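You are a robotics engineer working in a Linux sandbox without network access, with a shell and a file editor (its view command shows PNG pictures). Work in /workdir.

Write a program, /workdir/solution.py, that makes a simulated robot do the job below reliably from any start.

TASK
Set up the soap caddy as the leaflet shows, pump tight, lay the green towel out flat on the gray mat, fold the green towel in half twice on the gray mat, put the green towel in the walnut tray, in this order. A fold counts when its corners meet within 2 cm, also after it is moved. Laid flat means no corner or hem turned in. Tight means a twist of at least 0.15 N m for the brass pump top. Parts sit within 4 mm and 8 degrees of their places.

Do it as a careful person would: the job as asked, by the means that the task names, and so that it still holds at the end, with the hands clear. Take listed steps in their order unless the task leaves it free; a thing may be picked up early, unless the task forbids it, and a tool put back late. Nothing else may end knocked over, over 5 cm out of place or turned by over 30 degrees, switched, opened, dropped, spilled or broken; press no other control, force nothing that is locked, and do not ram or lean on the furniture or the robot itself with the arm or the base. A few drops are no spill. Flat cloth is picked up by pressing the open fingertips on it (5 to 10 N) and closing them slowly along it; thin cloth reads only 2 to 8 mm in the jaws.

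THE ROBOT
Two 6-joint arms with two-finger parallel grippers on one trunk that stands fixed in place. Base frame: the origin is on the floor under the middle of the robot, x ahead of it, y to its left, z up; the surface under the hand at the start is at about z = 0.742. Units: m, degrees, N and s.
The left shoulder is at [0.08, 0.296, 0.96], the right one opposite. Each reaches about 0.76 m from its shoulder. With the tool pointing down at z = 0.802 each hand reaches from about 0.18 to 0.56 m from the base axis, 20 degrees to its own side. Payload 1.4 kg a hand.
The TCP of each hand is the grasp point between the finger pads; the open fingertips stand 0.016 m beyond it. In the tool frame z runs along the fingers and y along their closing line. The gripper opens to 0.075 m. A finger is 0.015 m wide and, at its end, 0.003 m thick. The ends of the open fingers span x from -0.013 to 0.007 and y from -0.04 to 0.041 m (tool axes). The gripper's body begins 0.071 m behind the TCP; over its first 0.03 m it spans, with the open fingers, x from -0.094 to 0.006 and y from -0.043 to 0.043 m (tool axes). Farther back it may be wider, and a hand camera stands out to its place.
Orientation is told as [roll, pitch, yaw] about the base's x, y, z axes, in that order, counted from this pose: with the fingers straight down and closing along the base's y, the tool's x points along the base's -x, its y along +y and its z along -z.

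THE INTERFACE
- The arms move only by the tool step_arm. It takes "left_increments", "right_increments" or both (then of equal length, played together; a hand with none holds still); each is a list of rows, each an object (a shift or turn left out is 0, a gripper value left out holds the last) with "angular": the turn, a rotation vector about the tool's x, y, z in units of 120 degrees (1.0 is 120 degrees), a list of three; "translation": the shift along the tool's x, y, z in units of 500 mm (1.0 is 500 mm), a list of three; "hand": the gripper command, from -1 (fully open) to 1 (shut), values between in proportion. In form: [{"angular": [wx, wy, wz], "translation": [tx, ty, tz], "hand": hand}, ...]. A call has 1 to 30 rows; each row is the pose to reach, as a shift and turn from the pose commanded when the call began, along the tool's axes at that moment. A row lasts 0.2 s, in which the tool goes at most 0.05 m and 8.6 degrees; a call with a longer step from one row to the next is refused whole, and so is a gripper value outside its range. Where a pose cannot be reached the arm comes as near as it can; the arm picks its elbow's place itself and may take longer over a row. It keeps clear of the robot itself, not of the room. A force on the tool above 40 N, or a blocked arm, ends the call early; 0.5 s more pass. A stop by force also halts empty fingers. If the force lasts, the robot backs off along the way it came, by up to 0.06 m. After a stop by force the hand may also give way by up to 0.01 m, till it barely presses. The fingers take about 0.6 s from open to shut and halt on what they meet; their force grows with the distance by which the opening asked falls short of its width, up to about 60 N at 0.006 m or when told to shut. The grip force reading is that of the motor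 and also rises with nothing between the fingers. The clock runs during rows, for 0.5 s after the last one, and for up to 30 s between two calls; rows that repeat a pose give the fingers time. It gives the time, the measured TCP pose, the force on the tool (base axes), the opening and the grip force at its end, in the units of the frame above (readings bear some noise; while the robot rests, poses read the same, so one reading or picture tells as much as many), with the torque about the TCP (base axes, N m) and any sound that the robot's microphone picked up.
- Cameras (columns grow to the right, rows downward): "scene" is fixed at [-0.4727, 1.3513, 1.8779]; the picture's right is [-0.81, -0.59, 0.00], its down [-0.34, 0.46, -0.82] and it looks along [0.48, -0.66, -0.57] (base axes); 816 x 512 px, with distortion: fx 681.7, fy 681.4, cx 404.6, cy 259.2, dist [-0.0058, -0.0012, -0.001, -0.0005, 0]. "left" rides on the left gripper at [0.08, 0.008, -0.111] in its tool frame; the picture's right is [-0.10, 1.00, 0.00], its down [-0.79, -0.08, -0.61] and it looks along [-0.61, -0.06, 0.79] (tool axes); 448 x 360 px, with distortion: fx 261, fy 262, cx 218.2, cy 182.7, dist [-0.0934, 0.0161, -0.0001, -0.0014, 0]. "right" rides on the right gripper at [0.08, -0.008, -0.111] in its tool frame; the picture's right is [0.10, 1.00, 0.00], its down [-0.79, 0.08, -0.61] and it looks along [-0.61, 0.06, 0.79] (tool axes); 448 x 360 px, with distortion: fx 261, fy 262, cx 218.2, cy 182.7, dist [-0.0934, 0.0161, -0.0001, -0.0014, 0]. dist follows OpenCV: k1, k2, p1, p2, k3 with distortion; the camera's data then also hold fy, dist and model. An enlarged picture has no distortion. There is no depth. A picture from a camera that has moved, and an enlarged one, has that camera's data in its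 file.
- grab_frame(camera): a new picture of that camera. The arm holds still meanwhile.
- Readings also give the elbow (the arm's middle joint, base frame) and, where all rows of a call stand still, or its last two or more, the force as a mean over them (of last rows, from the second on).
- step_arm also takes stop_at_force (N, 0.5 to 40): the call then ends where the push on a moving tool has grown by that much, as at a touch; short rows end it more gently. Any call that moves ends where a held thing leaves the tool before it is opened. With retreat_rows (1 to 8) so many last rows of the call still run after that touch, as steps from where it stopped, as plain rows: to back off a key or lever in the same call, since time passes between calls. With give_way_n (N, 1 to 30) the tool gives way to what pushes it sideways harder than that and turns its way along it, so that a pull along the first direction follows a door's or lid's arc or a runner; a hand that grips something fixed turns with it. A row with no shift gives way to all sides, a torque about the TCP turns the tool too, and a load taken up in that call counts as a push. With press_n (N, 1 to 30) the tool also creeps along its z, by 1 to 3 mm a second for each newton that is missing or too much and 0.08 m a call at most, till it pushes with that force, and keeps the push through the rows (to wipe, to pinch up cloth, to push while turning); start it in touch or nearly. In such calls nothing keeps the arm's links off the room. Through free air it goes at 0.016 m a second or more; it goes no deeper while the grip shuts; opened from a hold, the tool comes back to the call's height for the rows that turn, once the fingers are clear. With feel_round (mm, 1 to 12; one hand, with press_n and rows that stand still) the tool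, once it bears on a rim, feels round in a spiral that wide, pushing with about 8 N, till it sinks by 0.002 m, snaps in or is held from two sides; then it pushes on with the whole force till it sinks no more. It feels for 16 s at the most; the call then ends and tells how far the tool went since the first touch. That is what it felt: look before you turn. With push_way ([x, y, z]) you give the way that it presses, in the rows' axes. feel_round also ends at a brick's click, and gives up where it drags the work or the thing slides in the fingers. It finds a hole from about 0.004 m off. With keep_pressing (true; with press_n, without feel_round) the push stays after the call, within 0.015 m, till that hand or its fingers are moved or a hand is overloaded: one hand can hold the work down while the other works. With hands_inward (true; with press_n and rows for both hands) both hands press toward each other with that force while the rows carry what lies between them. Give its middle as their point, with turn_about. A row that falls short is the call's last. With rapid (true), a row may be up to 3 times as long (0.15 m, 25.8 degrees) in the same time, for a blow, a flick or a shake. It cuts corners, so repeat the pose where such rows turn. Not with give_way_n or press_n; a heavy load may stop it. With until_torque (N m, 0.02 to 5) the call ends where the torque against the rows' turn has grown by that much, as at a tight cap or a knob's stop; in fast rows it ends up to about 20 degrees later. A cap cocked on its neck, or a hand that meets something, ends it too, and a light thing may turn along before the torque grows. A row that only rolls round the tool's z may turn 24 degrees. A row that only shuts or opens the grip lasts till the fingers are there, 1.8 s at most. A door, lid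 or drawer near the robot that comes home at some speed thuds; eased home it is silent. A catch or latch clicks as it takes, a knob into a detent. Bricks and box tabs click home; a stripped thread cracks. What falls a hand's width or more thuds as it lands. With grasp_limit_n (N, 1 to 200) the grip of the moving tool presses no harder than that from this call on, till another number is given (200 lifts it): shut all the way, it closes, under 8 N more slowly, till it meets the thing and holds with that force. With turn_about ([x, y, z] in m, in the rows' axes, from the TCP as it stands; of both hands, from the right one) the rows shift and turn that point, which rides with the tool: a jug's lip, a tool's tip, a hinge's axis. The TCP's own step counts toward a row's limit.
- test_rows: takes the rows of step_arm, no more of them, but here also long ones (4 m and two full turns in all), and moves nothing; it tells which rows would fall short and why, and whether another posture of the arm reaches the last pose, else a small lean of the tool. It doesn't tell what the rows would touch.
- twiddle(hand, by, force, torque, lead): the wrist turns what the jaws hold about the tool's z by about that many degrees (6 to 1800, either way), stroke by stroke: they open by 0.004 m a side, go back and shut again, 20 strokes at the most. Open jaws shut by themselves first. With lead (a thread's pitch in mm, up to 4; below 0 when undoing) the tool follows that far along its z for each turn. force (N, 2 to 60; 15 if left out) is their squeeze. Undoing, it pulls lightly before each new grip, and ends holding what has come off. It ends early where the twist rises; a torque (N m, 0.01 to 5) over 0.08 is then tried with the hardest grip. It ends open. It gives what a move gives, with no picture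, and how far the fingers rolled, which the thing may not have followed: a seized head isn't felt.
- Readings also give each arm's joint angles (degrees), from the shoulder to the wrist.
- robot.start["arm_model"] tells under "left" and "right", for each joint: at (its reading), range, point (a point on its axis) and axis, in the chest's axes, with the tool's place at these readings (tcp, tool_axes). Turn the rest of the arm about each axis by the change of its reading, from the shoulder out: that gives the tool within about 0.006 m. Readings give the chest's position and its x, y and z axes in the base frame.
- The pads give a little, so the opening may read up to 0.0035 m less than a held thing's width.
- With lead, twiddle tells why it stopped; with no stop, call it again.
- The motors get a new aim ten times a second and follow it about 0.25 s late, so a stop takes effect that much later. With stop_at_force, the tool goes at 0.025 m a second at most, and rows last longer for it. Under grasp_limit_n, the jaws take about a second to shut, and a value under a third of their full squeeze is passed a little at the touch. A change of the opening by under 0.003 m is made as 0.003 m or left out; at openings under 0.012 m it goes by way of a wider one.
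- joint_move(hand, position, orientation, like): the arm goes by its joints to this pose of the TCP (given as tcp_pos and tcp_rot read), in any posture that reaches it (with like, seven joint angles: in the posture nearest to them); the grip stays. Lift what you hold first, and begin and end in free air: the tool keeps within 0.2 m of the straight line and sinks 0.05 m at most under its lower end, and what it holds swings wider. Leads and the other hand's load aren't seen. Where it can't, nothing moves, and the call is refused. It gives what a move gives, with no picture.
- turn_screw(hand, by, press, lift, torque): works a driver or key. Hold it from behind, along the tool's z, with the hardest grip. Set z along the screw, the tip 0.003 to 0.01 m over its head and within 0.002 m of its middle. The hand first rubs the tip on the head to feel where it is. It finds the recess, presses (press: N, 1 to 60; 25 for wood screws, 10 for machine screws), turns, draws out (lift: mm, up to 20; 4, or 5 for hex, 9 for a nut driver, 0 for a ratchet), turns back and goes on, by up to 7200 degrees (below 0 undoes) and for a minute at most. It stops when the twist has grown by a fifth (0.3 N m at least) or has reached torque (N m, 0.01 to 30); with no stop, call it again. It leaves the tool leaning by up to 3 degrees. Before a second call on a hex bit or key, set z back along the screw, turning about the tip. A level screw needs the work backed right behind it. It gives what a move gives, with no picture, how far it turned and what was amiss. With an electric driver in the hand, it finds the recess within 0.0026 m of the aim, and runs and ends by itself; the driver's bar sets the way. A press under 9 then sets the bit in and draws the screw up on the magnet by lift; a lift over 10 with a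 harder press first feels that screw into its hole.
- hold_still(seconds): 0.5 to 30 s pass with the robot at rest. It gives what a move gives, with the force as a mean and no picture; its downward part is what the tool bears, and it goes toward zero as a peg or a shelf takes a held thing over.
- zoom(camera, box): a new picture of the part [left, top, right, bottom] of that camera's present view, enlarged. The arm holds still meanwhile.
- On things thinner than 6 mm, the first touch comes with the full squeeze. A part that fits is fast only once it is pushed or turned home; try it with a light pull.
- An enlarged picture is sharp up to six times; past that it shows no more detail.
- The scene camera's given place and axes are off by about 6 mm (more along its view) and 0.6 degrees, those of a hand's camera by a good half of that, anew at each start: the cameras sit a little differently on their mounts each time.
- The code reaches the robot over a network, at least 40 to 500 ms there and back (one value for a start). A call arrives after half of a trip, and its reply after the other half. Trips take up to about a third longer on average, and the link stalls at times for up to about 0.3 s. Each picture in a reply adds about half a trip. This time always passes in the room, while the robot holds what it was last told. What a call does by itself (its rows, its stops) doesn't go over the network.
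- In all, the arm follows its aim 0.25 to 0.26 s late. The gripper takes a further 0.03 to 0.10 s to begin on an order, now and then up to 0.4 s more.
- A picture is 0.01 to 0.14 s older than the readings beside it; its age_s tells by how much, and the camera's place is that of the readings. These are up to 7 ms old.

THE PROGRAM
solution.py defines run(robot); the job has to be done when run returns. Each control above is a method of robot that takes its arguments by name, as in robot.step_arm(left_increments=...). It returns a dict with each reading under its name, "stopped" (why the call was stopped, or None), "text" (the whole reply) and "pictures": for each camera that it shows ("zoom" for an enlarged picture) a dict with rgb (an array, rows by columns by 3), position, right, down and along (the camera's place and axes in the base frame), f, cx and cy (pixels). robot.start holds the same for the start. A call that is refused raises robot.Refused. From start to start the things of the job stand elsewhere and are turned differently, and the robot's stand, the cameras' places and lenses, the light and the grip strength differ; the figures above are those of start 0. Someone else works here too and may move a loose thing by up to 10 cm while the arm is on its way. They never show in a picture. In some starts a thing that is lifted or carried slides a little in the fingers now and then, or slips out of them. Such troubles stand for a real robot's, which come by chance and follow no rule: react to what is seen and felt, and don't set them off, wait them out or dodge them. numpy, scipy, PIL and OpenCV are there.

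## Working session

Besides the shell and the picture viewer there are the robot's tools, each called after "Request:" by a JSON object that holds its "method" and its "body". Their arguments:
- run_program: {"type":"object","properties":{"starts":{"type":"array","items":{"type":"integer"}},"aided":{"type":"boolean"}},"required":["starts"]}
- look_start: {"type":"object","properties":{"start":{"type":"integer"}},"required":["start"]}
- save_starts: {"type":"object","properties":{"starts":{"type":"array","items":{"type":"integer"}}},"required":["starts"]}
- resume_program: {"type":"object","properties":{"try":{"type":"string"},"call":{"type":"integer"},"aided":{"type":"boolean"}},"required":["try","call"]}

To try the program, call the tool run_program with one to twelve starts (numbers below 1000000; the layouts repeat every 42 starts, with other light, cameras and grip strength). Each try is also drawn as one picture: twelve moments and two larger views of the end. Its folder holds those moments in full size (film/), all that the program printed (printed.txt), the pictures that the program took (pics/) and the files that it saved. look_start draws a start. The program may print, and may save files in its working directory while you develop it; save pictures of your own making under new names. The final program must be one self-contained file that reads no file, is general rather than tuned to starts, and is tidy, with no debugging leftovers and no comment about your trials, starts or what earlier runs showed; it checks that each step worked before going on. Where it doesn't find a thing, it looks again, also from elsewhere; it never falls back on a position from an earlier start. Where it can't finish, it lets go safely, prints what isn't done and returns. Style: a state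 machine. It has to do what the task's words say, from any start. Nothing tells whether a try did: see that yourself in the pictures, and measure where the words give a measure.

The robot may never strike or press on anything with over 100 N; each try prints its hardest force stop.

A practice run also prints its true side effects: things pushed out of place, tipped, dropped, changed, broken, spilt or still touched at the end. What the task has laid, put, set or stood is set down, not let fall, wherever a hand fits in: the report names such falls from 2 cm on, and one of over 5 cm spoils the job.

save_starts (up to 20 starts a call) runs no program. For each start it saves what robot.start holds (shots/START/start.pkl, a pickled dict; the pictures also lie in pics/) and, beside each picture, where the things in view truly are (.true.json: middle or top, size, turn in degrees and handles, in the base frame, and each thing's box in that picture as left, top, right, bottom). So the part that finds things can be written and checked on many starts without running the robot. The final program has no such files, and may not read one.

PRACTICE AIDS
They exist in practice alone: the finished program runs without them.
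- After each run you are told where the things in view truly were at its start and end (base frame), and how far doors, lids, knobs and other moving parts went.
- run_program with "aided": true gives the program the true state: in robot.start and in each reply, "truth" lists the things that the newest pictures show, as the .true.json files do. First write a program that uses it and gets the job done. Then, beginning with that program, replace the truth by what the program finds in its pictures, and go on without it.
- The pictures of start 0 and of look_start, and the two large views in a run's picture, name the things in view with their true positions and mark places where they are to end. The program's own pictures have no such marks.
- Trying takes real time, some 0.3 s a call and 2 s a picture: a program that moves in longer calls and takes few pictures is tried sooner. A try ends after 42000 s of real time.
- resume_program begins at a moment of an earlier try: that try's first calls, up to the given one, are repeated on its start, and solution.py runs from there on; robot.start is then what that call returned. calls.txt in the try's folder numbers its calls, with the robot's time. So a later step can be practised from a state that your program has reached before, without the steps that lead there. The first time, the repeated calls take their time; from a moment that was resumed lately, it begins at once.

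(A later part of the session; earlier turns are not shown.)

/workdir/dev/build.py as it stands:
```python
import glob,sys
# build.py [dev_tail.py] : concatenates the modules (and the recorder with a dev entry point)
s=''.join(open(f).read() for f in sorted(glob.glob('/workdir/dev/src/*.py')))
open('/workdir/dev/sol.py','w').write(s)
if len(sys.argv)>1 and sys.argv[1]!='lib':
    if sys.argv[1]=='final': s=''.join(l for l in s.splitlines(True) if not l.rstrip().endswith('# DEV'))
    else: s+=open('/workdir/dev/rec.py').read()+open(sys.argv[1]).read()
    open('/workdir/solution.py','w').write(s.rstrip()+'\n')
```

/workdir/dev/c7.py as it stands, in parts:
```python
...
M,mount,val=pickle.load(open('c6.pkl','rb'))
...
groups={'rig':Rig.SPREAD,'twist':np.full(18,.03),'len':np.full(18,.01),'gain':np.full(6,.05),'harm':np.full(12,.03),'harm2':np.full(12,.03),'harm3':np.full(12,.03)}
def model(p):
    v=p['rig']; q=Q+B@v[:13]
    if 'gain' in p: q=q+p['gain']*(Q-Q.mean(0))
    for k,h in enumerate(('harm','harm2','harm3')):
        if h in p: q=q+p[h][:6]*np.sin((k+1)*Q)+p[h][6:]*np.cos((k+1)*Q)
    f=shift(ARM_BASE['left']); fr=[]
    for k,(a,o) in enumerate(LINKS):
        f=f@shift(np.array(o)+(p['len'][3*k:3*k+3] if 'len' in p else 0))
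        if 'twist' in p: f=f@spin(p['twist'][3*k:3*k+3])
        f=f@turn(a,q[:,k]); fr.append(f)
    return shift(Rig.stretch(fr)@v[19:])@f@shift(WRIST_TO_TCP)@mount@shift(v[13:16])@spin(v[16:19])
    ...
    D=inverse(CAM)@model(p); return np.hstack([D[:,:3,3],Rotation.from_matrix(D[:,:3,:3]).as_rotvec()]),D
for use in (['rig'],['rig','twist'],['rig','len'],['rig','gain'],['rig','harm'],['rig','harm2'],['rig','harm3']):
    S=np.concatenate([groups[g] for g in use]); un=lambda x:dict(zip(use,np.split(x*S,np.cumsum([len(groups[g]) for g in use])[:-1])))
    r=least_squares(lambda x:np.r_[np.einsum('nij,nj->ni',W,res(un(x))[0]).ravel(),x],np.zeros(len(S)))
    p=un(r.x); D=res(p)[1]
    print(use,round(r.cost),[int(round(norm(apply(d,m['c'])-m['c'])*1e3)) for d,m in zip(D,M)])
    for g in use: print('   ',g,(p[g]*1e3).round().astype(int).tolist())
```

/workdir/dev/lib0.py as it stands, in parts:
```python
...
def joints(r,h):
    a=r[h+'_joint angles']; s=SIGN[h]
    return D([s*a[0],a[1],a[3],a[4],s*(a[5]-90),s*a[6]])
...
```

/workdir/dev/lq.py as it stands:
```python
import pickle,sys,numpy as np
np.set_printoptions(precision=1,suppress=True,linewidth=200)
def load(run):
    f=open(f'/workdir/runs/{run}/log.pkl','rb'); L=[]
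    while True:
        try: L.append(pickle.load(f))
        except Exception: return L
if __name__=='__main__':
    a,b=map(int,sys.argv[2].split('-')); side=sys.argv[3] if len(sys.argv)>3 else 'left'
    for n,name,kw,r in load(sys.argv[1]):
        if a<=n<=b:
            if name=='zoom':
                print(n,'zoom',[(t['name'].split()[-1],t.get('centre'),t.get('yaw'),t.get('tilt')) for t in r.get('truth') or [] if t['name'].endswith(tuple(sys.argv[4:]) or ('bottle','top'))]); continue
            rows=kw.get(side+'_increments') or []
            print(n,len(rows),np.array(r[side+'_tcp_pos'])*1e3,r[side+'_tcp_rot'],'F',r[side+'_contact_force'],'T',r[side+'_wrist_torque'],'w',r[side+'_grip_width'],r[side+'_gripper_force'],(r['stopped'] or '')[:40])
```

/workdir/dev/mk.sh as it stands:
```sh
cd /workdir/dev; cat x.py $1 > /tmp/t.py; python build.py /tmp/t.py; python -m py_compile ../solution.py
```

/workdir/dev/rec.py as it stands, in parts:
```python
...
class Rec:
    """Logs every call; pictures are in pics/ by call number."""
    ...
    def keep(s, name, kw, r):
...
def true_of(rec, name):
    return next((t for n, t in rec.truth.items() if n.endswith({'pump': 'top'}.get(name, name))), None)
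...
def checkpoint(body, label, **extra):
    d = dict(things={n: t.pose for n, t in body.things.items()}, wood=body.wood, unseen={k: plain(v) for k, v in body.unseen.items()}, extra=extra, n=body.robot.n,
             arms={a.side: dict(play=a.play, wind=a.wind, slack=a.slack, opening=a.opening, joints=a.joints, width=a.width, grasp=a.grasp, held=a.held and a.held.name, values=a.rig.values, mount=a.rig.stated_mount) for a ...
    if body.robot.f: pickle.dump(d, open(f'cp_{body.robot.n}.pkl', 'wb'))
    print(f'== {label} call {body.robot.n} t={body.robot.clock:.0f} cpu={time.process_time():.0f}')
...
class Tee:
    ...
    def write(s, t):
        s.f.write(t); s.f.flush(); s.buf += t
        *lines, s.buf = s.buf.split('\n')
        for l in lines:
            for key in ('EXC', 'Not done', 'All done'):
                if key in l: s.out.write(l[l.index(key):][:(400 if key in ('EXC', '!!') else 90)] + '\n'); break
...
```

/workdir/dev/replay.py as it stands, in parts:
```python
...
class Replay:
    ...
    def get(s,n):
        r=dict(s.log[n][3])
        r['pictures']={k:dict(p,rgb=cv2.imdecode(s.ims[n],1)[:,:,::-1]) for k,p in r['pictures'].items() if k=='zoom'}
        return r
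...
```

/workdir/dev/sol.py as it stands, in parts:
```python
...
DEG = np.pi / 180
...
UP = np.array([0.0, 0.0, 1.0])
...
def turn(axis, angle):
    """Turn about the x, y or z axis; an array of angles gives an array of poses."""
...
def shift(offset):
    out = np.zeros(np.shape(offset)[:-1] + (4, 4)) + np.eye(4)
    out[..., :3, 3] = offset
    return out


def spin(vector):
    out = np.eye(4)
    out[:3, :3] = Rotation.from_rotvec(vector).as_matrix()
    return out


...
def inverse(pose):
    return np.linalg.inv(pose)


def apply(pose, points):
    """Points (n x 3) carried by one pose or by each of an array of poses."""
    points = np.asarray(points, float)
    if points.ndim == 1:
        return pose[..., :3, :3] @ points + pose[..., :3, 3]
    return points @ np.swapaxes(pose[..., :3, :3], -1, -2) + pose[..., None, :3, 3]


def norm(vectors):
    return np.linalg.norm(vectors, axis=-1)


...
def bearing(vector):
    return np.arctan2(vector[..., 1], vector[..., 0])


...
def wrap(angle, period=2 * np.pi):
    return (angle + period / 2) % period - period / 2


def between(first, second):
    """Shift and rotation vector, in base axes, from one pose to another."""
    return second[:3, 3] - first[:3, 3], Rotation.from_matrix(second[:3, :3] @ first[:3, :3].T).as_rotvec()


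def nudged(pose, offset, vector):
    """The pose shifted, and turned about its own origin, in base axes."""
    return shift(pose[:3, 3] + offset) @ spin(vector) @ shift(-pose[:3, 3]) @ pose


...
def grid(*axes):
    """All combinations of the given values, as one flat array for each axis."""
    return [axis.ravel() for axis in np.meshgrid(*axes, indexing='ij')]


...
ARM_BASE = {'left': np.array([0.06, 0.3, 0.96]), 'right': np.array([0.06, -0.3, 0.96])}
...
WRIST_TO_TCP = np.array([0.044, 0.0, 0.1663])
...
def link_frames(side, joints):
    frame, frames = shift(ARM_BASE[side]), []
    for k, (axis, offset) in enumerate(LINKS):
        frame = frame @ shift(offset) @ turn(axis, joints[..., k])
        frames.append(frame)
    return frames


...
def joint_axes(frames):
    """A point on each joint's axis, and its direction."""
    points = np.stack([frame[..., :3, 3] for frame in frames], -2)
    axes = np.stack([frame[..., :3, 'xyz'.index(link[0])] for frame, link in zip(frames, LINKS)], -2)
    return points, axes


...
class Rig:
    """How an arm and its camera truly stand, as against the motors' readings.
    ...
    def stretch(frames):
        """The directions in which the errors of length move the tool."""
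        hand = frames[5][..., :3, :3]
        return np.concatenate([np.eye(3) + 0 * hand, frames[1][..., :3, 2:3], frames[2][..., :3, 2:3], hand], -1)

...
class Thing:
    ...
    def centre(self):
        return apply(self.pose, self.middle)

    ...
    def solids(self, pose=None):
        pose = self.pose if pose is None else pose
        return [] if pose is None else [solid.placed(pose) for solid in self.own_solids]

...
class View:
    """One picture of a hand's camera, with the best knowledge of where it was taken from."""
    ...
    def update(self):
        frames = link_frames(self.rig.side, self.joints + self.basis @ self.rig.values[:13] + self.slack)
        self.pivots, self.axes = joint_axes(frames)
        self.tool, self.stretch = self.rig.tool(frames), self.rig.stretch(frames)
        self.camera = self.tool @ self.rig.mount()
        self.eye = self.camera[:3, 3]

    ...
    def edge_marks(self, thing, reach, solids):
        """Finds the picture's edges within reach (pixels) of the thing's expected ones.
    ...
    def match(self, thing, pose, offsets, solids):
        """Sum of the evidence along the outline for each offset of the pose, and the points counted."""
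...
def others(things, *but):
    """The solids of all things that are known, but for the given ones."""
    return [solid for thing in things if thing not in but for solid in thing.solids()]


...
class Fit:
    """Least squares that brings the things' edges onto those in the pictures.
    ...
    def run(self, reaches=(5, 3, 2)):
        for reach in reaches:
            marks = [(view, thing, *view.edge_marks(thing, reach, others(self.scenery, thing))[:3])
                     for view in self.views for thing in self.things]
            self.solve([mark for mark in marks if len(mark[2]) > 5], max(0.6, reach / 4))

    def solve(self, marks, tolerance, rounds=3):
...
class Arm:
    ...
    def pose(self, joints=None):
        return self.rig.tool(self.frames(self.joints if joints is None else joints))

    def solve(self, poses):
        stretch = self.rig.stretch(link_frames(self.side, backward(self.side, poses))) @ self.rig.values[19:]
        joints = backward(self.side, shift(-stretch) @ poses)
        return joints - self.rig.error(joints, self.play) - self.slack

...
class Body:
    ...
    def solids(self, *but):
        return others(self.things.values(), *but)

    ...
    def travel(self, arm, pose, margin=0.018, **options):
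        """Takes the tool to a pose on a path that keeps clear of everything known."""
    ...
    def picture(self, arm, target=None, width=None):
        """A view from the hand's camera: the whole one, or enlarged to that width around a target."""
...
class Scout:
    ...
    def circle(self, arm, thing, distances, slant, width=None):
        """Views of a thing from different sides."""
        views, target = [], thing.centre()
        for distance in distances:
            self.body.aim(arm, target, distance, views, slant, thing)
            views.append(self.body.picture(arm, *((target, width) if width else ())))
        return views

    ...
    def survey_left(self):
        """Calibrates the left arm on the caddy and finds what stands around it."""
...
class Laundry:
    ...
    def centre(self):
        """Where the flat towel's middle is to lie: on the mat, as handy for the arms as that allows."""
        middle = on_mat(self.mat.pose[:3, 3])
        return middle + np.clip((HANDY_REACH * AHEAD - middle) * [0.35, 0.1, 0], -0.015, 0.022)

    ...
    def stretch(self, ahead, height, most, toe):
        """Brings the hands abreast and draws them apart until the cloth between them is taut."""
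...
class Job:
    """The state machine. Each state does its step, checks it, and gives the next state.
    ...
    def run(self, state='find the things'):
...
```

```bash
cd /workdir/dev; export OMP_NUM_THREADS=1; python - <<'EOF'
s=open('c7.py').read()
s=s.replace("def model(p):","groups.update({'j%d'%k:np.full(len(M),.03) for k in range(6)}); groups.update({'b%d'%k:np.full(len(M),.02) for k in range(3)})\ndef model(p):")
s=s.replace("    f=shift(ARM_BASE['left']); fr=[]","    for k in range(6): q[:,k]+=p.get('j%d'%k,0)\n    f=shift(ARM_BASE['left']+np.stack([p.get('b%d'%k,0*q[:,0]) for k in range(3)],-1)); fr=[]")
s=s.replace("(['rig'],['rig','twist'],['rig','len'],['rig','gain'],['rig','harm'],['rig','harm2'],['rig','harm3'])","[['rig','j%d'%k] for k in range(6)]+[['rig','b%d'%k] for k in range(3)]")
s=s.replace("for g in use: print","for g in use[1:]: print")
open('c8.py','w').write(s)
EOF
python c8.py
```

```text
['rig', 'j0'] 260 [2, 1, 4, 3, 2, 2, 5, 3, 2, 1, 2, 2, 1, 2, 5, 2, 6, 8, 3, 3, 2, 3, 2, 3, 7, 2, 2, 4, 4]
    j0 [6, 4, -3, 9, 8, 9, 8, 0, 1, 8, 2, -6, 2, 2, 0, -5, 6, -4, -7, -2, 2, 6, -2, -6, 5, -4, 3, -5, -2]
['rig', 'j1'] 172 [1, 1, 3, 2, 1, 2, 2, 1, 1, 2, 1, 2, 0, 1, 3, 3, 5, 7, 3, 2, 3, 2, 1, 2, 3, 1, 1, 1, 4]
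    j1 [15, 2, 4, -5, -3, 5, 8, -5, -7, -1, -4, -6, 7, 11, -5, 5, -5, 13, 15, 15, 4, 9, 4, -7, -22, 0, 6, -6, -8]
['rig', 'j2'] 125 [1, 0, 2, 3, 2, 2, 2, 2, 2, 1, 1, 1, 1, 1, 1, 2, 2, 4, 2, 2, 3, 1, 2, 2, 6, 1, 2, 1, 2]
    j2 [1, -7, -6, -8, -7, -1, 3, -5, -7, -6, -11, -11, -3, 1, -9, 0, -10, 25, 17, 14, 1, 13, 2, -10, -15, -7, -6, -7, -13]
['rig', 'j3'] 160 [1, 0, 2, 4, 2, 2, 5, 2, 2, 1, 2, 2, 2, 2, 1, 2, 2, 3, 2, 4, 2, 2, 1, 3, 7, 2, 2, 2, 2]
    j3 [2, -3, 3, 2, 0, 1, 7, 0, 0, -4, -9, -10, -4, 3, -4, 8, -5, 31, 22, 13, 3, 18, 2, -3, 4, -1, -6, -11, -18]
['rig', 'j4'] 250 [3, 2, 2, 2, 2, 2, 5, 2, 2, 2, 2, 2, 2, 2, 5, 3, 6, 9, 2, 2, 3, 2, 1, 3, 7, 2, 1, 4, 3]
    j4 [-7, -6, -4, 0, -5, -11, -11, -6, -3, -4, -5, 6, -7, -9, 12, 10, 11, 17, 6, 8, -3, -1, -5, 6, 6, 1, -5, 3, 12]
['rig', 'j5'] 278 [2, 1, 3, 4, 2, 3, 5, 2, 2, 2, 3, 3, 0, 3, 4, 4, 6, 9, 4, 4, 2, 3, 1, 4, 7, 2, 2, 4, 4]
    j5 [-4, -1, 3, -8, -3, -1, 18, 6, -1, -1, -4, 5, -1, 4, 4, -6, 0, -9, 9, -6, -2, -9, 4, -3, 5, 2, 0, -6, -1]
['rig', 'b0'] 157 [0, 2, 2, 3, 2, 2, 6, 2, 2, 1, 1, 2, 1, 1, 2, 1, 2, 5, 1, 2, 1, 2, 2, 2, 8, 2, 3, 4, 4]
    b0 [1, 4, 1, 2, 2, 2, -2, 1, 2, 3, 5, 6, 4, 2, 6, 4, 5, -10, -3, -5, -1, -5, 0, 4, 2, 4, 4, 5, 6]
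['rig', 'b1'] 209 [1, 1, 4, 3, 2, 1, 5, 3, 3, 1, 2, 1, 1, 2, 4, 2, 6, 7, 3, 3, 2, 1, 1, 4, 7, 2, 1, 5, 2]
    b1 [2, 2, -1, 0, 0, 2, 3, 2, 1, 3, 0, 0, -2, 1, 2, -2, 0, -8, -9, -3, 2, -2, 0, 2, 6, 1, 1, 0, 4]
['rig', 'b2'] 245 [2, 2, 3, 0, 1, 3, 2, 3, 3, 2, 2, 2, 1, 1, 5, 3, 6, 9, 4, 3, 2, 3, 1, 3, 4, 2, 1, 3, 4]
    b2 [-3, -2, -1, 3, 1, -2, -4, 4, 4, -1, 1, 2, -2, -5, 0, -3, 1, -1, -4, -2, -1, -1, -1, 2, 7, -2, -3, 2, 2]
```

```bash
cd /workdir/dev; python lq.py 055_start2 30-58 | grep -v zoom | cut -c1-150; python - <<'EOF'
from lq import *
L=load('055_start2')
for n,name,kw,r in L:
    if n in (34,36,44,48): print(n,r['left_elbow'],r['chest position'],r['chest axes'],r['left_joint angles'])
print(L[0][3]['arm_model']['left'])
EOF
```

```text
30 13 [367.  502.2 906.1] [0.9, -34.7, -60.2] F [-1.7, -2.7, -1.3] T [0.05, 0.1, 0.06] w 0.075 0.2 
32 4 [274.6 476.7 892.8] [-0.8, -45.0, -30.1] F [1.5, 3.5, 0.9] T [0.07, 0.09, -0.04] w 0.075 0.0 
34 7 [409.1 491.8 924.2] [0.9, -24.8, -74.7] F [-6.6, -5.6, -2.3] T [0.0, -0.06, 0.07] w 0.075 0.1 
36 5 [553.4 446.3 880.2] [5.7, -2.7, -91.9] F [-9.4, -3.3, -1.2] T [-0.04, 0.05, -0.01] w 0.075 0.0 
38 7 [547.4 375.4 848.8] [-13.7, 38.0, -116.9] F [-2.7, 0.9, 2.7] T [-0.07, 0.04, 0.03] w 0.075 0.0 
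40 6 [421.6 463.6 832.4] [-14.0, 25.3, -74.6] F [8.1, 1.1, -3.7] T [0.07, 0.08, -0.13] w 0.075 0.0 
42 9 [390.7 542.9 842.3] [-13.9, -8.7, -16.5] F [4.3, 2.7, -2.8] T [0.0, 0.07, -0.03] w 0.075 0.0 
44 4 [476.6 535.9 855.5] [6.2, -7.9, -31.2] F [-6.8, -3.1, -2.1] T [-0.06, -0.07, 0.04] w 0.075 0.0 
46 14 [469.5 533.6 855.7] [-3.7, -20.2, 74.9] F [2.8, 2.3, -0.3] T [-0.02, -0.01, -0.06] w 0.075 0.0 
48 6 [312.5 560.  825. ] [14.7, 0.3, 103.6] F [1.0, 0.3, 0.0] T [0.1, -0.01, -0.05] w 0.075 0.0 
50 6 [241.3 594.9 800.3] [-21.7, 27.8, 88.3] F [-0.2, -0.5, 2.7] T [-0.08, 0.16, -0.01] w 0.075 0.1 
52 5 [246.5 421.3 803.4] [-4.2, 30.1, 86.1] F [0.3, 0.8, -0.4] T [-0.08, -0.08, -0.02] w 0.075 0.0 
54 6 [292.8 359.3 829.4] [14.0, -7.6, 89.6] F [1.4, 1.0, -1.2] T [-0.08, -0.07, -0.03] w 0.075 0.1 
56 10 [484.7 586.1 859.3] [-27.1, 6.2, 148.3] F [-1.2, -1.8, 1.4] T [0.02, 0.15, -0.03] w 0.075 0.0 
58 5 [445.3 638.  823.6] [-9.1, 33.8, 144.7] F [-2.9, -5.2, 2.2] T [0.02, 0.1, 0.03] w 0.075 0.1 
34 [0.195, 0.3878, 1.1829] [0.0001, 0.0001, 0.96] [[1.0, 0.0, 0.0], [0.0, 1.0, 0.0], [0.0, 0.0, 1.0]] [-33.0, 32.4, 0.0, 75.0, 79.8, 66.1, -109.0]
36 [0.2841, 0.3519, 1.1198] [0.0001, 0.0001, 0.96] [[1.0, 0.0, 0.0], [0.0, 1.0, 0.0], [0.0, 0.0, 1.0]] [-13.1, 52.7, 0.0, 50.9, 71.6, 85.9, -104.7]
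44 [0.251, 0.3939, 1.1399] [0.0001, 0.0001, 0.96] [[1.0, 0.0, 0.0], [0.0, 1.0, 0.0], [0.0, 0.0, 1.0]] [-26.3, 46.9, 0.0, 66.4, 57.1, 86.7, -56.8]
48 [0.1961, 0.451, 1.1499] [0.0001, 0.0001, 0.96] [[1.0, 0.0, 0.0], [0.0, 1.0, 0.0], [0.0, 0.0, 1.0]] [-47.9, 44.0, 0.0, 81.2, 67.2, 98.0, 56.5]
{'at': [-51.11, 22.18, 0.0, 82.38, 74.86, 90.63, -50.99], 'range': [[-148.0, 173.0], [-88.0, 118.0], [0.0, 0.0], [2.0, 175.0], [-88.0, 88.0], [2.0, 178.0], [-118.0, 118.0]], 'point': [[0.06, 0.3, -0.0409], [0.0726, 0.3156, 0.0], [0.0726, 0.3156, 0.0], [0.1351, 0.3931, 0.2445], [0.2935, 0.5895, 0.2409], [0.3187, 0.6208, 0.1673], [0.2939, 0.5906, 0.1316]], 'axis': [[0.0, 0.0, -1.0], [-0.7784, 0.6278, 0.0], [0.0, 0.0, 0.0], [-0.7784, 0.6278, 0.0], [-0.7784, 0.6278, 0.0], [0.6277, 0.7784, 0.0101], [0.0021, -0.0148, 0.9999]], 'slides': [False, False, False, False, False, False, False], 'tcp': [0.2496, 0.5924, 0.0007], 'tool_axes': [[-1.0, -0.0023, 0.0021], [-0.0023, 0.9999, 0.0148], [-0.0021, 0.0148, -0.9999]]}
```

```bash
cd /workdir/dev; cat > t_cal.py <<'EOF'
def main(rec):
    j=Job(rec); j.scout.survey_left(); checkpoint(j.body,'survey'); b=j.body; a=b.left; R=np.random.default_rng(1)
    def go(q):
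        try: b.travel(a,a.pose(np.array(q)*DEG)); b.picture(a)
        except Setback: pass
    base=np.array([13,45,51,72,4,105.])
    for k,vals in ((1,(53,45,37,29)),(5,(70,35,0,-35,-70,-105)),(4,(-30,-15,15,30)),(0,(0,25,38)),(3,(55,80)),(2,(44,60,70))):
        for v in vals: q=base.copy(); q[k]=v; go(q)
    for n in ('caddy','candle','dish','caddy','stand','soap','bottle','caddy'):
        try: j.scout.circle(a,b.things[n],R.uniform(.22,.3,4),R.uniform(15,35)*DEG)
        except Setback: pass
EOF
sh mk.sh t_cal.py
```

```text
(no output)
```

Request:
{"method": "run_program", "body": {"starts": [2,21], "aided": true}}

```text
start 2: the program ran to its end; ended at 228 s after 143 calls; force stops 0; side effects: none; picture: runs/056_start2/film.png
truly, at the start (base frame, m): square soap bottle middle [0.558, 0.449, 0.785], turned -113.0 degrees; votive candle middle [0.386, 0.5, 0.765], turned 49.0 degrees; soap dish middle [0.296, 0.512, 0.749], turned -178.0 degrees; guest soap middle [0.265, 0.345, 0.751], turned 9.0 degrees; brass pump top middle [0.537, 0.58, 0.755], turned -14.0 degrees; green towel middle [0.565, -0.304, 0.76], its own corners [[0.577, -0.208, 0.743], [0.514, -0.298, 0.743], [0.47, -0.414, 0.761], [0.648, -0.229, 0.743]], 36% lying open; gray mat top [0.405, 0.055, 0.742], turned -90.0 degrees; walnut tray top [0.352, -0.334, 0.746], turned -107.0 degrees; pump stand middle [0.474, 0.529, 0.76], turned -98.0 degrees; marble soap caddy middle [0.4, 0.36, 0.751], turned -90.0 degrees; walnut tray middle [0.352, -0.334, 0.751], turned -107.0 degrees
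truly, at the end (base frame, m): square soap bottle middle [0.515, 0.423, 0.785], turned -112.0 degrees; votive candle middle [0.386, 0.5, 0.765], turned 49.0 degrees; soap dish middle [0.296, 0.512, 0.749], turned -178.0 degrees; guest soap middle [0.265, 0.345, 0.751], turned 9.0 degrees; brass pump top middle [0.537, 0.58, 0.755], turned -14.0 degrees; green towel middle [0.565, -0.304, 0.76], its own corners [[0.577, -0.208, 0.743], [0.514, -0.298, 0.743], [0.47, -0.414, 0.761], [0.648, -0.229, 0.743]], 36% lying open; gray mat top [0.405, 0.055, 0.742], turned -90.0 degrees; walnut tray top [0.352, -0.334, 0.746], turned -107.0 degrees; marble soap caddy middle [0.4, 0.36, 0.751], turned -90.0 degrees; walnut tray middle [0.352, -0.334, 0.751], turned -107.0 degrees; pump stand middle [0.474, 0.529, 0.76], turned -98.0 degrees; soap caddy leaflet middle [0.728, 0.231, 0.873], turned -96.0 degrees

start 21: the program ran to its end; ended at 234 s after 143 calls; force stops 0; side effects: none; picture: runs/056_start21/film.png
truly, at the start (base frame, m): square soap bottle middle [0.692, 0.431, 0.785], turned 5.0 degrees; votive candle middle [0.384, 0.33, 0.765], turned -102.0 degrees; soap dish middle [0.362, 0.415, 0.749], turned -8.0 degrees; guest soap middle [0.358, 0.251, 0.751], turned 3.0 degrees; brass pump top middle [0.47, 0.453, 0.755], turned -52.0 degrees; green towel middle [0.63, -0.358, 0.758], its own corners [[0.615, -0.262, 0.743], [0.58, -0.37, 0.743], [0.583, -0.458, 0.763], [0.69, -0.251, 0.743]], 34% lying open; gray mat top [0.505, 0.005, 0.742], turned -90.0 degrees; walnut tray top [0.421, -0.377, 0.746], turned -98.0 degrees; marble soap caddy middle [0.5, 0.31, 0.751], turned -90.0 degrees; pump stand middle [0.549, 0.433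, 0.76], turned -90.0 degrees; walnut tray middle [0.421, -0.377, 0.751], turned -98.0 degrees
truly, at the end (base frame, m): square soap bottle middle [0.692, 0.431, 0.785], turned 5.0 degrees; votive candle middle [0.384, 0.33, 0.765], turned -102.0 degrees; soap dish middle [0.362, 0.415, 0.749], turned -8.0 degrees; guest soap middle [0.358, 0.251, 0.751], turned 3.0 degrees; brass pump top middle [0.47, 0.453, 0.755], turned -52.0 degrees; green towel middle [0.63, -0.358, 0.758], its own corners [[0.615, -0.262, 0.743], [0.58, -0.37, 0.743], [0.583, -0.458, 0.763], [0.69, -0.251, 0.743]], 34% lying open; gray mat top [0.505, 0.005, 0.742], turned -90.0 degrees; walnut tray top [0.421, -0.377, 0.746], turned -98.0 degrees; marble soap caddy middle [0.5, 0.31, 0.751], turned -90.0 degrees; pump stand middle [0.549, 0.433, 0.76], turned -90.0 degrees; walnut tray middle [0.421, -0.377, 0.751], turned -98.0 degrees; soap caddy leaflet middle [0.796, 0.134, 0.873], turned -83.0 degrees
```

```bash
cd /workdir/dev; export OMP_NUM_THREADS=1; cat > c6.py <<'EOF'
from replay import *
rp=Replay(sys.argv[1]); rec=Rec(rp); j=Job(rec); j.scout.survey_left(); b=j.body; a=b.left
T=[t for t in b.things.values() if t.pose is not None]
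V=rp.views; rig=a.rig
def totruth(names):
  for n in names:
    t=b.things[n]; g=true_of(rec,n); c=np.array(g.get('centre',g.get('top')))
    t.pose=nudged(t.pose,(c-t.centre())*[1,1,0],-UP*wrap(bearing(t.pose[:3,0])-g['yaw']*DEG,np.pi/2))
c0=b.things['caddy'].centre()
totruth(('mat','caddy','bottle','candle','dish','soap','stand'))
dc=b.things['caddy'].centre()-c0; rig.values[19:22]+=dc
F=[t for t in T if t.name not in('leaflet','pump')]
View.SLACK=np.full(6,.05); M=[]; prev=None
for n in sorted(rp.ims):
    r=rp.get(n); rec.keep('zoom',{},r); totruth(['bottle']); a.play=np.zeros(6)
    v=View(r['pictures']['zoom'],a,b.wood['left']); c1=v.camera
    ticks=np.arange(-10,11)*.002; off=np.stack(grid(ticks,ticks,[0]),-1)
    sc=sum(v.match(t,t.pose,off,b.solids(t))[0] for t in F); o=off[sc.argmax()]
    J=np.vstack([np.cross(v.axes,v.eye-v.pivots).T,v.axes.T]); v.slack=np.linalg.solve(J,np.r_[-o,0,0,0]); v.update()
    Fit([v],{},F,j.scout.scenery).run((6,4,3,2))
    P,U,O=[],[],[]
    for t in F:
        p,u,ow,_=v.edge_marks(t,2,others(j.scout.scenery,t))
        if len(p)>5: P.append(apply(t.pose,p));U.append(u);O.append(ow)
    ev=[v.match(t,t.pose,np.zeros((1,3)),b.solids(t)) for t in F]; ev=sum(e[0] for e in ev)[0]/(15+sum(e[1] for e in ev)[0])
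    if P and ev>.4:
        M.append(dict(n=n,q=v.joints,basis=v.basis,P=np.vstack(P),U=np.vstack(U),O=np.vstack(O),f=v.focal,m=v.middle,cam=v.camera))
        R=turn('z',-v.joints[0])[:3,:3]; d,w=between(c1,v.camera)
        if 35<n<80: print(n,(v.joints/DEG).round(),'d',(R@d*1e3).round(),'rot',(R@w*1e3).round(),'off',(R@o*1e3).round()[:2],round(ev,2),len(M[-1]['P']))
pickle.dump((M,rig.stated_mount,rig.values),open('c6.pkl','wb'))
EOF
python c6.py 056_start2 | tr -s ' '; python c7.py | cut -c1-330
```

```text
37 [ 13. 52. 53. 71. 4. 105.] d [-15. 0. -4.] rot [-3. 13. 2.] off [16. 0.] 0.77 314
39 [ 13. 46. 50. 73. 4. 105.] d [-13. -1. -6.] rot [-3. 15. -1.] off [16. 0.] 0.79 319
41 [ 13. 37. 51. 72. 4. 105.] d [-9. -2. -5.] rot [-2. 11. -3.] off [13. 1.] 0.83 320
43 [ 13. 28. 51. 72. 4. 105.] d [-6. -2. -3.] rot [3. 7. 2.] off [8. 0.] 0.83 319
45 [13. 45. 51. 72. 4. 70.] d [-12. -2. -3.] rot [-1. 15. -3.] off [17. 2.] 0.84 257
47 [13. 45. 51. 73. 4. 35.] d [-12. -3. -2.] rot [ 6. 18. -0.] off [16. 0.] 0.83 192
49 [13. 45. 51. 72. 4. -0.] d [-9. -1. -2.] rot [ 4. 33. 6.] off [18. -0.] 0.76 168
51 [ 13. 45. 51. 71. 4. -36.] d [-11. -1. -3.] rot [ 1. 19. 1.] off [17. 2.] 0.8 200
53 [ 13. 45. 51. 73. 4. -70.] d [-11. 2. -3.] rot [-3. 16. 1.] off [16. 0.] 0.83 311
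55 [ 13. 45. 52. 71. 4. -105.] d [-14. -2. -4.] rot [ 2. 13. -6.] off [17. 2.] 0.74 237
57 [ 13. 46. 49. 74. -30. 105.] d [-12. 4. -7.] rot [-17. 16. 4.] off [15. 3.] 0.78 191
59 [ 13. 45. 52. 72. -15. 105.] d [-12. -2. -7.] rot [-8. 15. -1.] off [15. 3.] 0.8 293
61 [ 13. 44. 51. 72. 15. 105.] d [-13. 1. -5.] rot [ 1. 14. 2.] off [14. -3.] 0.84 298
63 [ 13. 45. 50. 73. 30. 105.] d [-13. -3. -4.] rot [ 6. 17. -5.] off [16. 0.] 0.81 125
65 [ -0. 45. 52. 71. 5. 105.] d [-13. -3. -6.] rot [-3. 17. 1.] off [16. 2.] 0.79 235
67 [ 25. 45. 51. 72. 4. 106.] d [-11. 0. -5.] rot [-2. 14. -0.] off [15. -1.] 0.75 308
69 [ 39. 45. 50. 73. 4. 105.] d [-9. 1. -4.] rot [-3. 11. -1.] off [12. -2.] 0.71 265
71 [ 13. 45. 52. 54. 4. 105.] d [-12. 0. -6.] rot [-3. 15. 2.] off [14. -1.] 0.77 195
73 [ 13. 45. 50. 80. 4. 105.] d [-13. 0. -5.] rot [-2. 12. 3.] off [14. -1.] 0.8 341
75 [ 13. 45. 42. 73. 4. 105.] d [-14. -3. -6.] rot [-3. 18. -7.] off [19. 2.] 0.81 313
77 [ 13. 45. 61. 71. 4. 105.] d [-12. 2. -4.] rot [-4. 11. 5.] off [12. -1.] 0.77 330
79 [ 13. 45. 70. 72. 4. 105.] d [-9. -1. -3.] rot [0. 5. 5.] off [8. 0.] 0.74 345
['rig'] 616 [4, 2, 5, 4, 4, 4, 9, 7, 7, 3, 5, 4, 0, 3, 4, 6, 8, 4, 4, 2, 5, 4, 4, 5, 4, 4, 4, 5, 5, 3, 4, 5, 3, 2, 1, 3, 5, 2, 2, 2, 2, 1, 4, 2, 3, 3, 4, 4, 2, 2, 6, 3, 3, 1, 2, 1, 3, 2, 7, 1, 1, 4, 3, 3, 5, 4, 3, 2, 2, 2, 1]
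    rig [-1, -5, -24, 157, 22, -24, 11, -14, 11, 2, 0, 0, 0, -1, -1, 1, -3, 4, 3, 27, 4, -2, -11, -3, 0, -1, 3]
['rig', 'twist'] 539 [3, 2, 6, 4, 4, 5, 9, 7, 6, 3, 5, 3, 1, 3, 4, 7, 8, 4, 4, 1, 6, 3, 4, 5, 4, 4, 4, 4, 4, 3, 4, 4, 3, 3, 1, 2, 4, 2, 2, 1, 3, 1, 3, 2, 3, 3, 4, 4, 2, 1, 5, 3, 3, 1, 3, 1, 3, 3, 6, 2, 1, 3, 3, 3, 4, 3, 3, 2, 2, 1, 1]
    rig [-2, 1, -4, 136, 15, -17, 9, -10, 10, 3, 0, 0, 0, -1, -1, 1, -5, 3, 3, 27, 3, -3, -11, -1, 0, -1, 3]
    twist [9, -4, -19, 2, 7, 24, 3, -35, -2, 0, 49, -3, 5, -27, -1, 5, 3, -6]
['rig', 'len'] 555 [5, 3, 6, 3, 3, 5, 9, 7, 5, 3, 5, 3, 1, 3, 3, 7, 7, 4, 4, 2, 5, 4, 3, 5, 3, 3, 4, 4, 5, 3, 4, 4, 2, 2, 1, 2, 5, 2, 2, 2, 2, 1, 3, 3, 2, 3, 4, 4, 1, 2, 5, 3, 3, 1, 2, 2, 3, 2, 6, 2, 2, 5, 2, 3, 5, 4, 3, 2, 2, 1, 1]
    rig [0, 3, 3, 122, 19, -23, 5, -9, 6, 4, 0, 0, 0, 0, 0, 0, -5, 3, 2, 19, 4, -3, 0, 0, 0, -1, 1]
    len [8, 2, -1, -3, 0, -1, 4, 0, -11, -9, 0, -3, 1, 0, -6, 1, -1, 4]
['rig', 'gain'] 609 [4, 2, 5, 4, 4, 4, 9, 7, 6, 3, 5, 4, 0, 3, 4, 5, 8, 4, 4, 2, 5, 4, 4, 5, 4, 4, 4, 5, 5, 3, 4, 5, 3, 2, 2, 3, 5, 2, 2, 2, 2, 1, 4, 2, 3, 3, 3, 4, 2, 2, 6, 3, 3, 1, 2, 2, 3, 2, 7, 1, 1, 4, 3, 3, 5, 4, 3, 2, 2, 2, 1]
    rig [-2, 7, -35, 159, 22, -24, 2, -10, 11, 5, 0, 0, 0, -1, -1, 1, -3, 4, 3, 28, 4, -3, -12, -3, 0, -1, 2]
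    gain [-1, 17, 5, 2, 5, 0]
['rig', 'harm'] 365 [3, 1, 4, 2, 1, 3, 7, 3, 3, 2, 4, 2, 1, 2, 2, 2, 6, 2, 2, 2, 6, 3, 2, 2, 1, 2, 2, 3, 3, 2, 2, 3, 1, 4, 1, 1, 4, 2, 2, 3, 1, 1, 1, 1, 2, 2, 2, 1, 1, 2, 4, 2, 4, 1, 1, 1, 1, 3, 6, 1, 2, 2, 2, 1, 3, 3, 0, 2, 1, 1, 1]
    rig [7, 13, 9, 108, 27, -23, -2, 11, 7, 8, 0, 0, 0, 0, -1, 1, -1, 4, 3, 27, 4, 1, -11, -2, -1, -1, 3]
    harm [-3, 15, -70, 34, 8, 0, -7, -6, -4, 17, -4, 2]
['rig', 'harm2'] 363 [3, 1, 3, 2, 1, 3, 7, 3, 3, 2, 4, 2, 1, 2, 2, 2, 5, 2, 2, 2, 6, 3, 2, 3, 2, 2, 2, 3, 3, 2, 2, 3, 1, 4, 1, 1, 3, 2, 2, 3, 0, 1, 1, 1, 2, 2, 2, 2, 1, 2, 4, 2, 4, 1, 1, 1, 1, 3, 6, 1, 2, 2, 2, 1, 3, 3, 1, 2, 1, 1, 1]
    rig [2, 9, -30, 133, 24, -22, 3, 6, 9, -3, 0, 0, 0, 0, -1, 1, -2, 5, 3, 28, 4, 1, -11, -2, -1, -1, 2]
    harm2 [-1, 2, -4, 7, -4, 0, -2, -7, 20, -8, -1, 1]
['rig', 'harm3'] 355 [2, 1, 3, 2, 1, 3, 8, 3, 3, 2, 4, 2, 1, 2, 1, 2, 5, 2, 2, 2, 6, 3, 2, 3, 1, 2, 2, 3, 3, 2, 2, 3, 1, 4, 1, 1, 3, 2, 2, 3, 0, 1, 1, 1, 2, 2, 2, 2, 1, 1, 4, 2, 4, 1, 1, 1, 1, 3, 6, 1, 2, 2, 2, 1, 2, 3, 1, 2, 2, 0, 1]
    rig [0, 5, -33, 140, 23, -23, 5, 2, 10, -4, 0, 0, 0, 0, -1, 1, -2, 5, 3, 28, 4, 1, -12, -3, -1, -1, 3]
    harm3 [0, -1, 10, -3, -6, 0, -2, -5, 4, -5, 0, 0]
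```

```bash
cd /workdir/dev; export OMP_NUM_THREADS=1; cp c6.pkl c6_2.pkl; python c6.py 056_start21 > /dev/null; cp c6.pkl c6_21.pkl; cat > c9.py <<'EOF'
from replay import *
from scipy.optimize import least_squares
M,mount,val=pickle.load(open(sys.argv[1],'rb'))
for m in M:
    loc=apply(inverse(m['cam']),m['P']); o=m['O']
    pull=np.hstack([o,-(o*loc[:,:2]).sum(-1,keepdims=True)/loc[:,2:]])*m['f']/loc[:,2:]
    J=np.hstack([pull,np.cross(loc,pull)]); C=np.linalg.inv(J.T@J/9)+np.diag([.0007]*3+[.002]*3)**2
    m['W']=np.linalg.cholesky(np.linalg.inv(C)).T; m['c']=loc.mean(0)
Q=np.array([m['q'] for m in M]); B=np.array([m['basis'] for m in M]); CAM=np.array([m['cam'] for m in M]); W=np.array([m['W'] for m in M])
groups={'rig':Rig.SPREAD[:19],'base':np.full(3,.02),'links':Rig.SPREAD[22:24],'tool':Rig.SPREAD[24:],'dls':np.r_[.03,.03,.03,1,1],'rot':np.full(3,.03),'brot':np.full(3,.03),'it':np.ones(1),'at':np.ones(1),'wr':np.ones(1)}
def jac(q,back=0):
    fr=link_frames('left',q); P,A=joint_axes(fr); t=(fr[-1]@shift(WRIST_TO_TCP*(1-back)))[:,:3,3]
    return np.concatenate([np.cross(A,t[:,None]-P),A],-1).swapaxes(1,2),t
def model(p):
    v=p['rig']; q=Q+B@v[:13]
    if 'dls' in p:
        lam,w=.05*np.exp(p['dls'][3]),.3*np.exp(p['dls'][4]); w=np.r_[1,1,1,w,w,w]; dq=0
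        for it in range(3 if 'it' in p else 1):
            J,t=jac(Q+p.get('it',0)*dq+p.get('at',0)*(q-Q),p.get('wr',0)); J=J*w[:,None]
            e=np.r_[p['dls'][:3],p.get('rot',np.zeros(3))]+0*q
            if 'brot' in p: e=e+np.hstack([np.cross(p['brot'],t-ARM_BASE['left']),p['brot']+0*t])
            dq=(J.swapaxes(1,2)@np.linalg.solve(J@J.swapaxes(1,2)+lam**2*np.eye(6),(e*w)[...,None]))[...,0]
        q=q+dq
    fr=link_frames('left',q)
    return shift(Rig.stretch(fr)@np.r_[p.get('base',np.zeros(3)),p.get('links',np.zeros(2)),p.get('tool',np.zeros(3))])@fr[-1]@shift(WRIST_TO_TCP)@mount@shift(v[13:16])@spin(v[16:19])
def res(p):
    D=inverse(CAM)@model(p); return np.hstack([D[:,:3,3],Rotation.from_matrix(D[:,:3,:3]).as_rotvec()]),D
for use in sys.argv[2:]:
    use=['rig']+use.split(',')
    S=np.concatenate([groups[g] for g in use]); un=lambda x:dict(zip(use,np.split(x*S,np.cumsum([len(groups[g]) for g in use])[:-1])))
    r=least_squares(lambda x:np.r_[np.einsum('nij,nj->ni',W,res(un(x))[0]).ravel(),x],np.zeros(len(S))+.01)
    p=un(r.x); D=res(p)[1]; E=np.array([norm(apply(d,m['c'])-m['c'])*1e3 for d,m in zip(D,M)])
    print(use,round(r.cost),'rms %.2f max %.1f'%(np.sqrt((E**2).mean()),E.max()),'lam %.4f w %.3f'%(.05*np.exp(p['dls'][3]),.3*np.exp(p['dls'][4])) if 'dls' in p else '')
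    print('   ',' '.join(g+str((p[g]*1e3).round().astype(int).tolist()).replace(' ','') for g in use))
EOF
python c9.py c6_2.pkl base,links,tool dls dls,tool dls,it dls,at dls,wr dls,rot dls,brot dls,base,links,tool; python c9.py c6_21.pkl base,links,tool dls dls,tool dls,it dls,rot dls,brot dls,base,links,tool
```

```text
['rig', 'base', 'links', 'tool'] 615 rms 3.86 max 8.7 
    rig[-1,-5,-24,157,22,-24,11,-14,11,2,0,0,0,-1,-1,1,-3,4,3] base[27,4,-2] links[-11,-3] tool[0,-1,3]
['rig', 'dls'] 487 rms 3.30 max 9.3 lam 0.0738 w 5.362
    rig[1,-19,8,151,22,-23,6,-17,10,5,0,0,0,-1,-2,3,-6,3,3] dls[34,5,-9,390,2883]
['rig', 'dls', 'tool'] 486 rms 3.30 max 9.3 lam 0.0737 w 5.352
    rig[1,-18,8,151,22,-23,6,-17,10,5,0,0,0,0,-1,1,-6,4,3] dls[34,5,-9,388,2882] tool[0,-1,2]
['rig', 'dls', 'it'] 487 rms 3.30 max 9.4 lam 0.0732 w 5.301
    rig[1,-17,6,151,22,-23,6,-17,10,5,0,0,0,-1,-2,3,-6,3,3] dls[33,5,-9,381,2872] it[-93]
['rig', 'dls', 'at'] 472 rms 3.27 max 8.6 lam 0.0721 w 5.416
    rig[0,-13,2,151,21,-23,5,-15,10,7,0,0,0,-1,-2,4,-6,3,3] dls[32,4,-8,365,2893] at[520]
['rig', 'dls', 'wr'] 374 rms 2.74 max 8.4 lam 0.0400 w 0.402
    rig[2,-9,11,129,24,-21,4,-12,8,-1,0,0,0,-2,-1,3,-3,4,4] dls[32,4,-6,-224,292] wr[4092]
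['rig', 'dls', 'rot'] 423 rms 3.21 max 9.9 lam 0.0728 w 5.090
    rig[0,-15,0,153,27,-23,5,-13,10,5,0,0,0,-1,-2,3,-8,2,2] dls[34,5,-9,376,2831] rot[10,0,3]
['rig', 'dls', 'brot'] 418 rms 3.20 max 7.9 lam 0.0713 w 5.271
    rig[-4,-7,-4,152,25,-24,6,-12,10,8,0,0,0,-1,-2,3,-7,3,2] dls[32,4,-10,355,2866] brot[11,-8,5]
['rig', 'dls', 'base', 'links', 'tool'] 355 rms 2.60 max 8.6 lam 0.0280 w 2.663
    rig[-1,-12,3,134,25,-24,7,-8,9,2,0,0,0,0,0,1,-4,4,3] dls[47,-4,-4,-580,2184] base[-18,9,4] links[-3,3] tool[0,-1,2]
['rig', 'base', 'links', 'tool'] 99 rms 1.50 max 6.4 
    rig[-5,-8,-2,4,-13,-64,5,1,4,3,0,0,0,-2,-3,0,-2,5,4] base[2,2,-1] links[0,-1] tool[4,-3,4]
['rig', 'dls'] 101 rms 1.47 max 6.2 lam 0.1859 w 0.538
    rig[-6,-14,-1,10,-12,-65,5,0,4,3,0,0,0,-5,-9,1,-2,4,5] dls[4,4,-4,1313,584]
['rig', 'dls', 'tool'] 98 rms 1.46 max 6.2 lam 0.1945 w 0.538
    rig[-6,-13,-1,11,-12,-64,5,0,4,3,0,0,0,-2,-3,0,-2,5,4] dls[4,4,-4,1358,583] tool[4,-3,4]
['rig', 'dls', 'it'] 101 rms 1.47 max 6.2 lam 0.1854 w 0.538
    rig[-5,-14,-1,10,-12,-65,5,0,4,3,0,0,0,-5,-9,1,-2,4,5] dls[4,4,-4,1311,584] it[-154]
['rig', 'dls', 'rot'] 91 rms 1.38 max 5.3 lam 0.1439 w 0.627
    rig[-6,-6,-7,13,-12,-65,4,1,5,5,0,0,0,-5,-9,2,-1,3,4] dls[2,3,-1,1057,736] rot[0,-7,1]
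['rig', 'dls', 'brot'] 87 rms 1.40 max 5.9 lam 0.0608 w 0.419
    rig[-3,2,-8,5,-13,-65,5,4,5,6,0,0,0,-5,-9,2,-1,3,4] dls[1,2,-1,196,334] brot[-1,-12,-2]
['rig', 'dls', 'base', 'links', 'tool'] 95 rms 1.46 max 6.3 lam 0.0755 w 0.615
    rig[-5,-11,-4,9,-12,-64,4,1,4,3,0,0,0,-2,-3,0,-2,5,4] dls[4,4,-12,412,718] base[-1,-1,9] links[0,-1] tool[4,-3,4]
```

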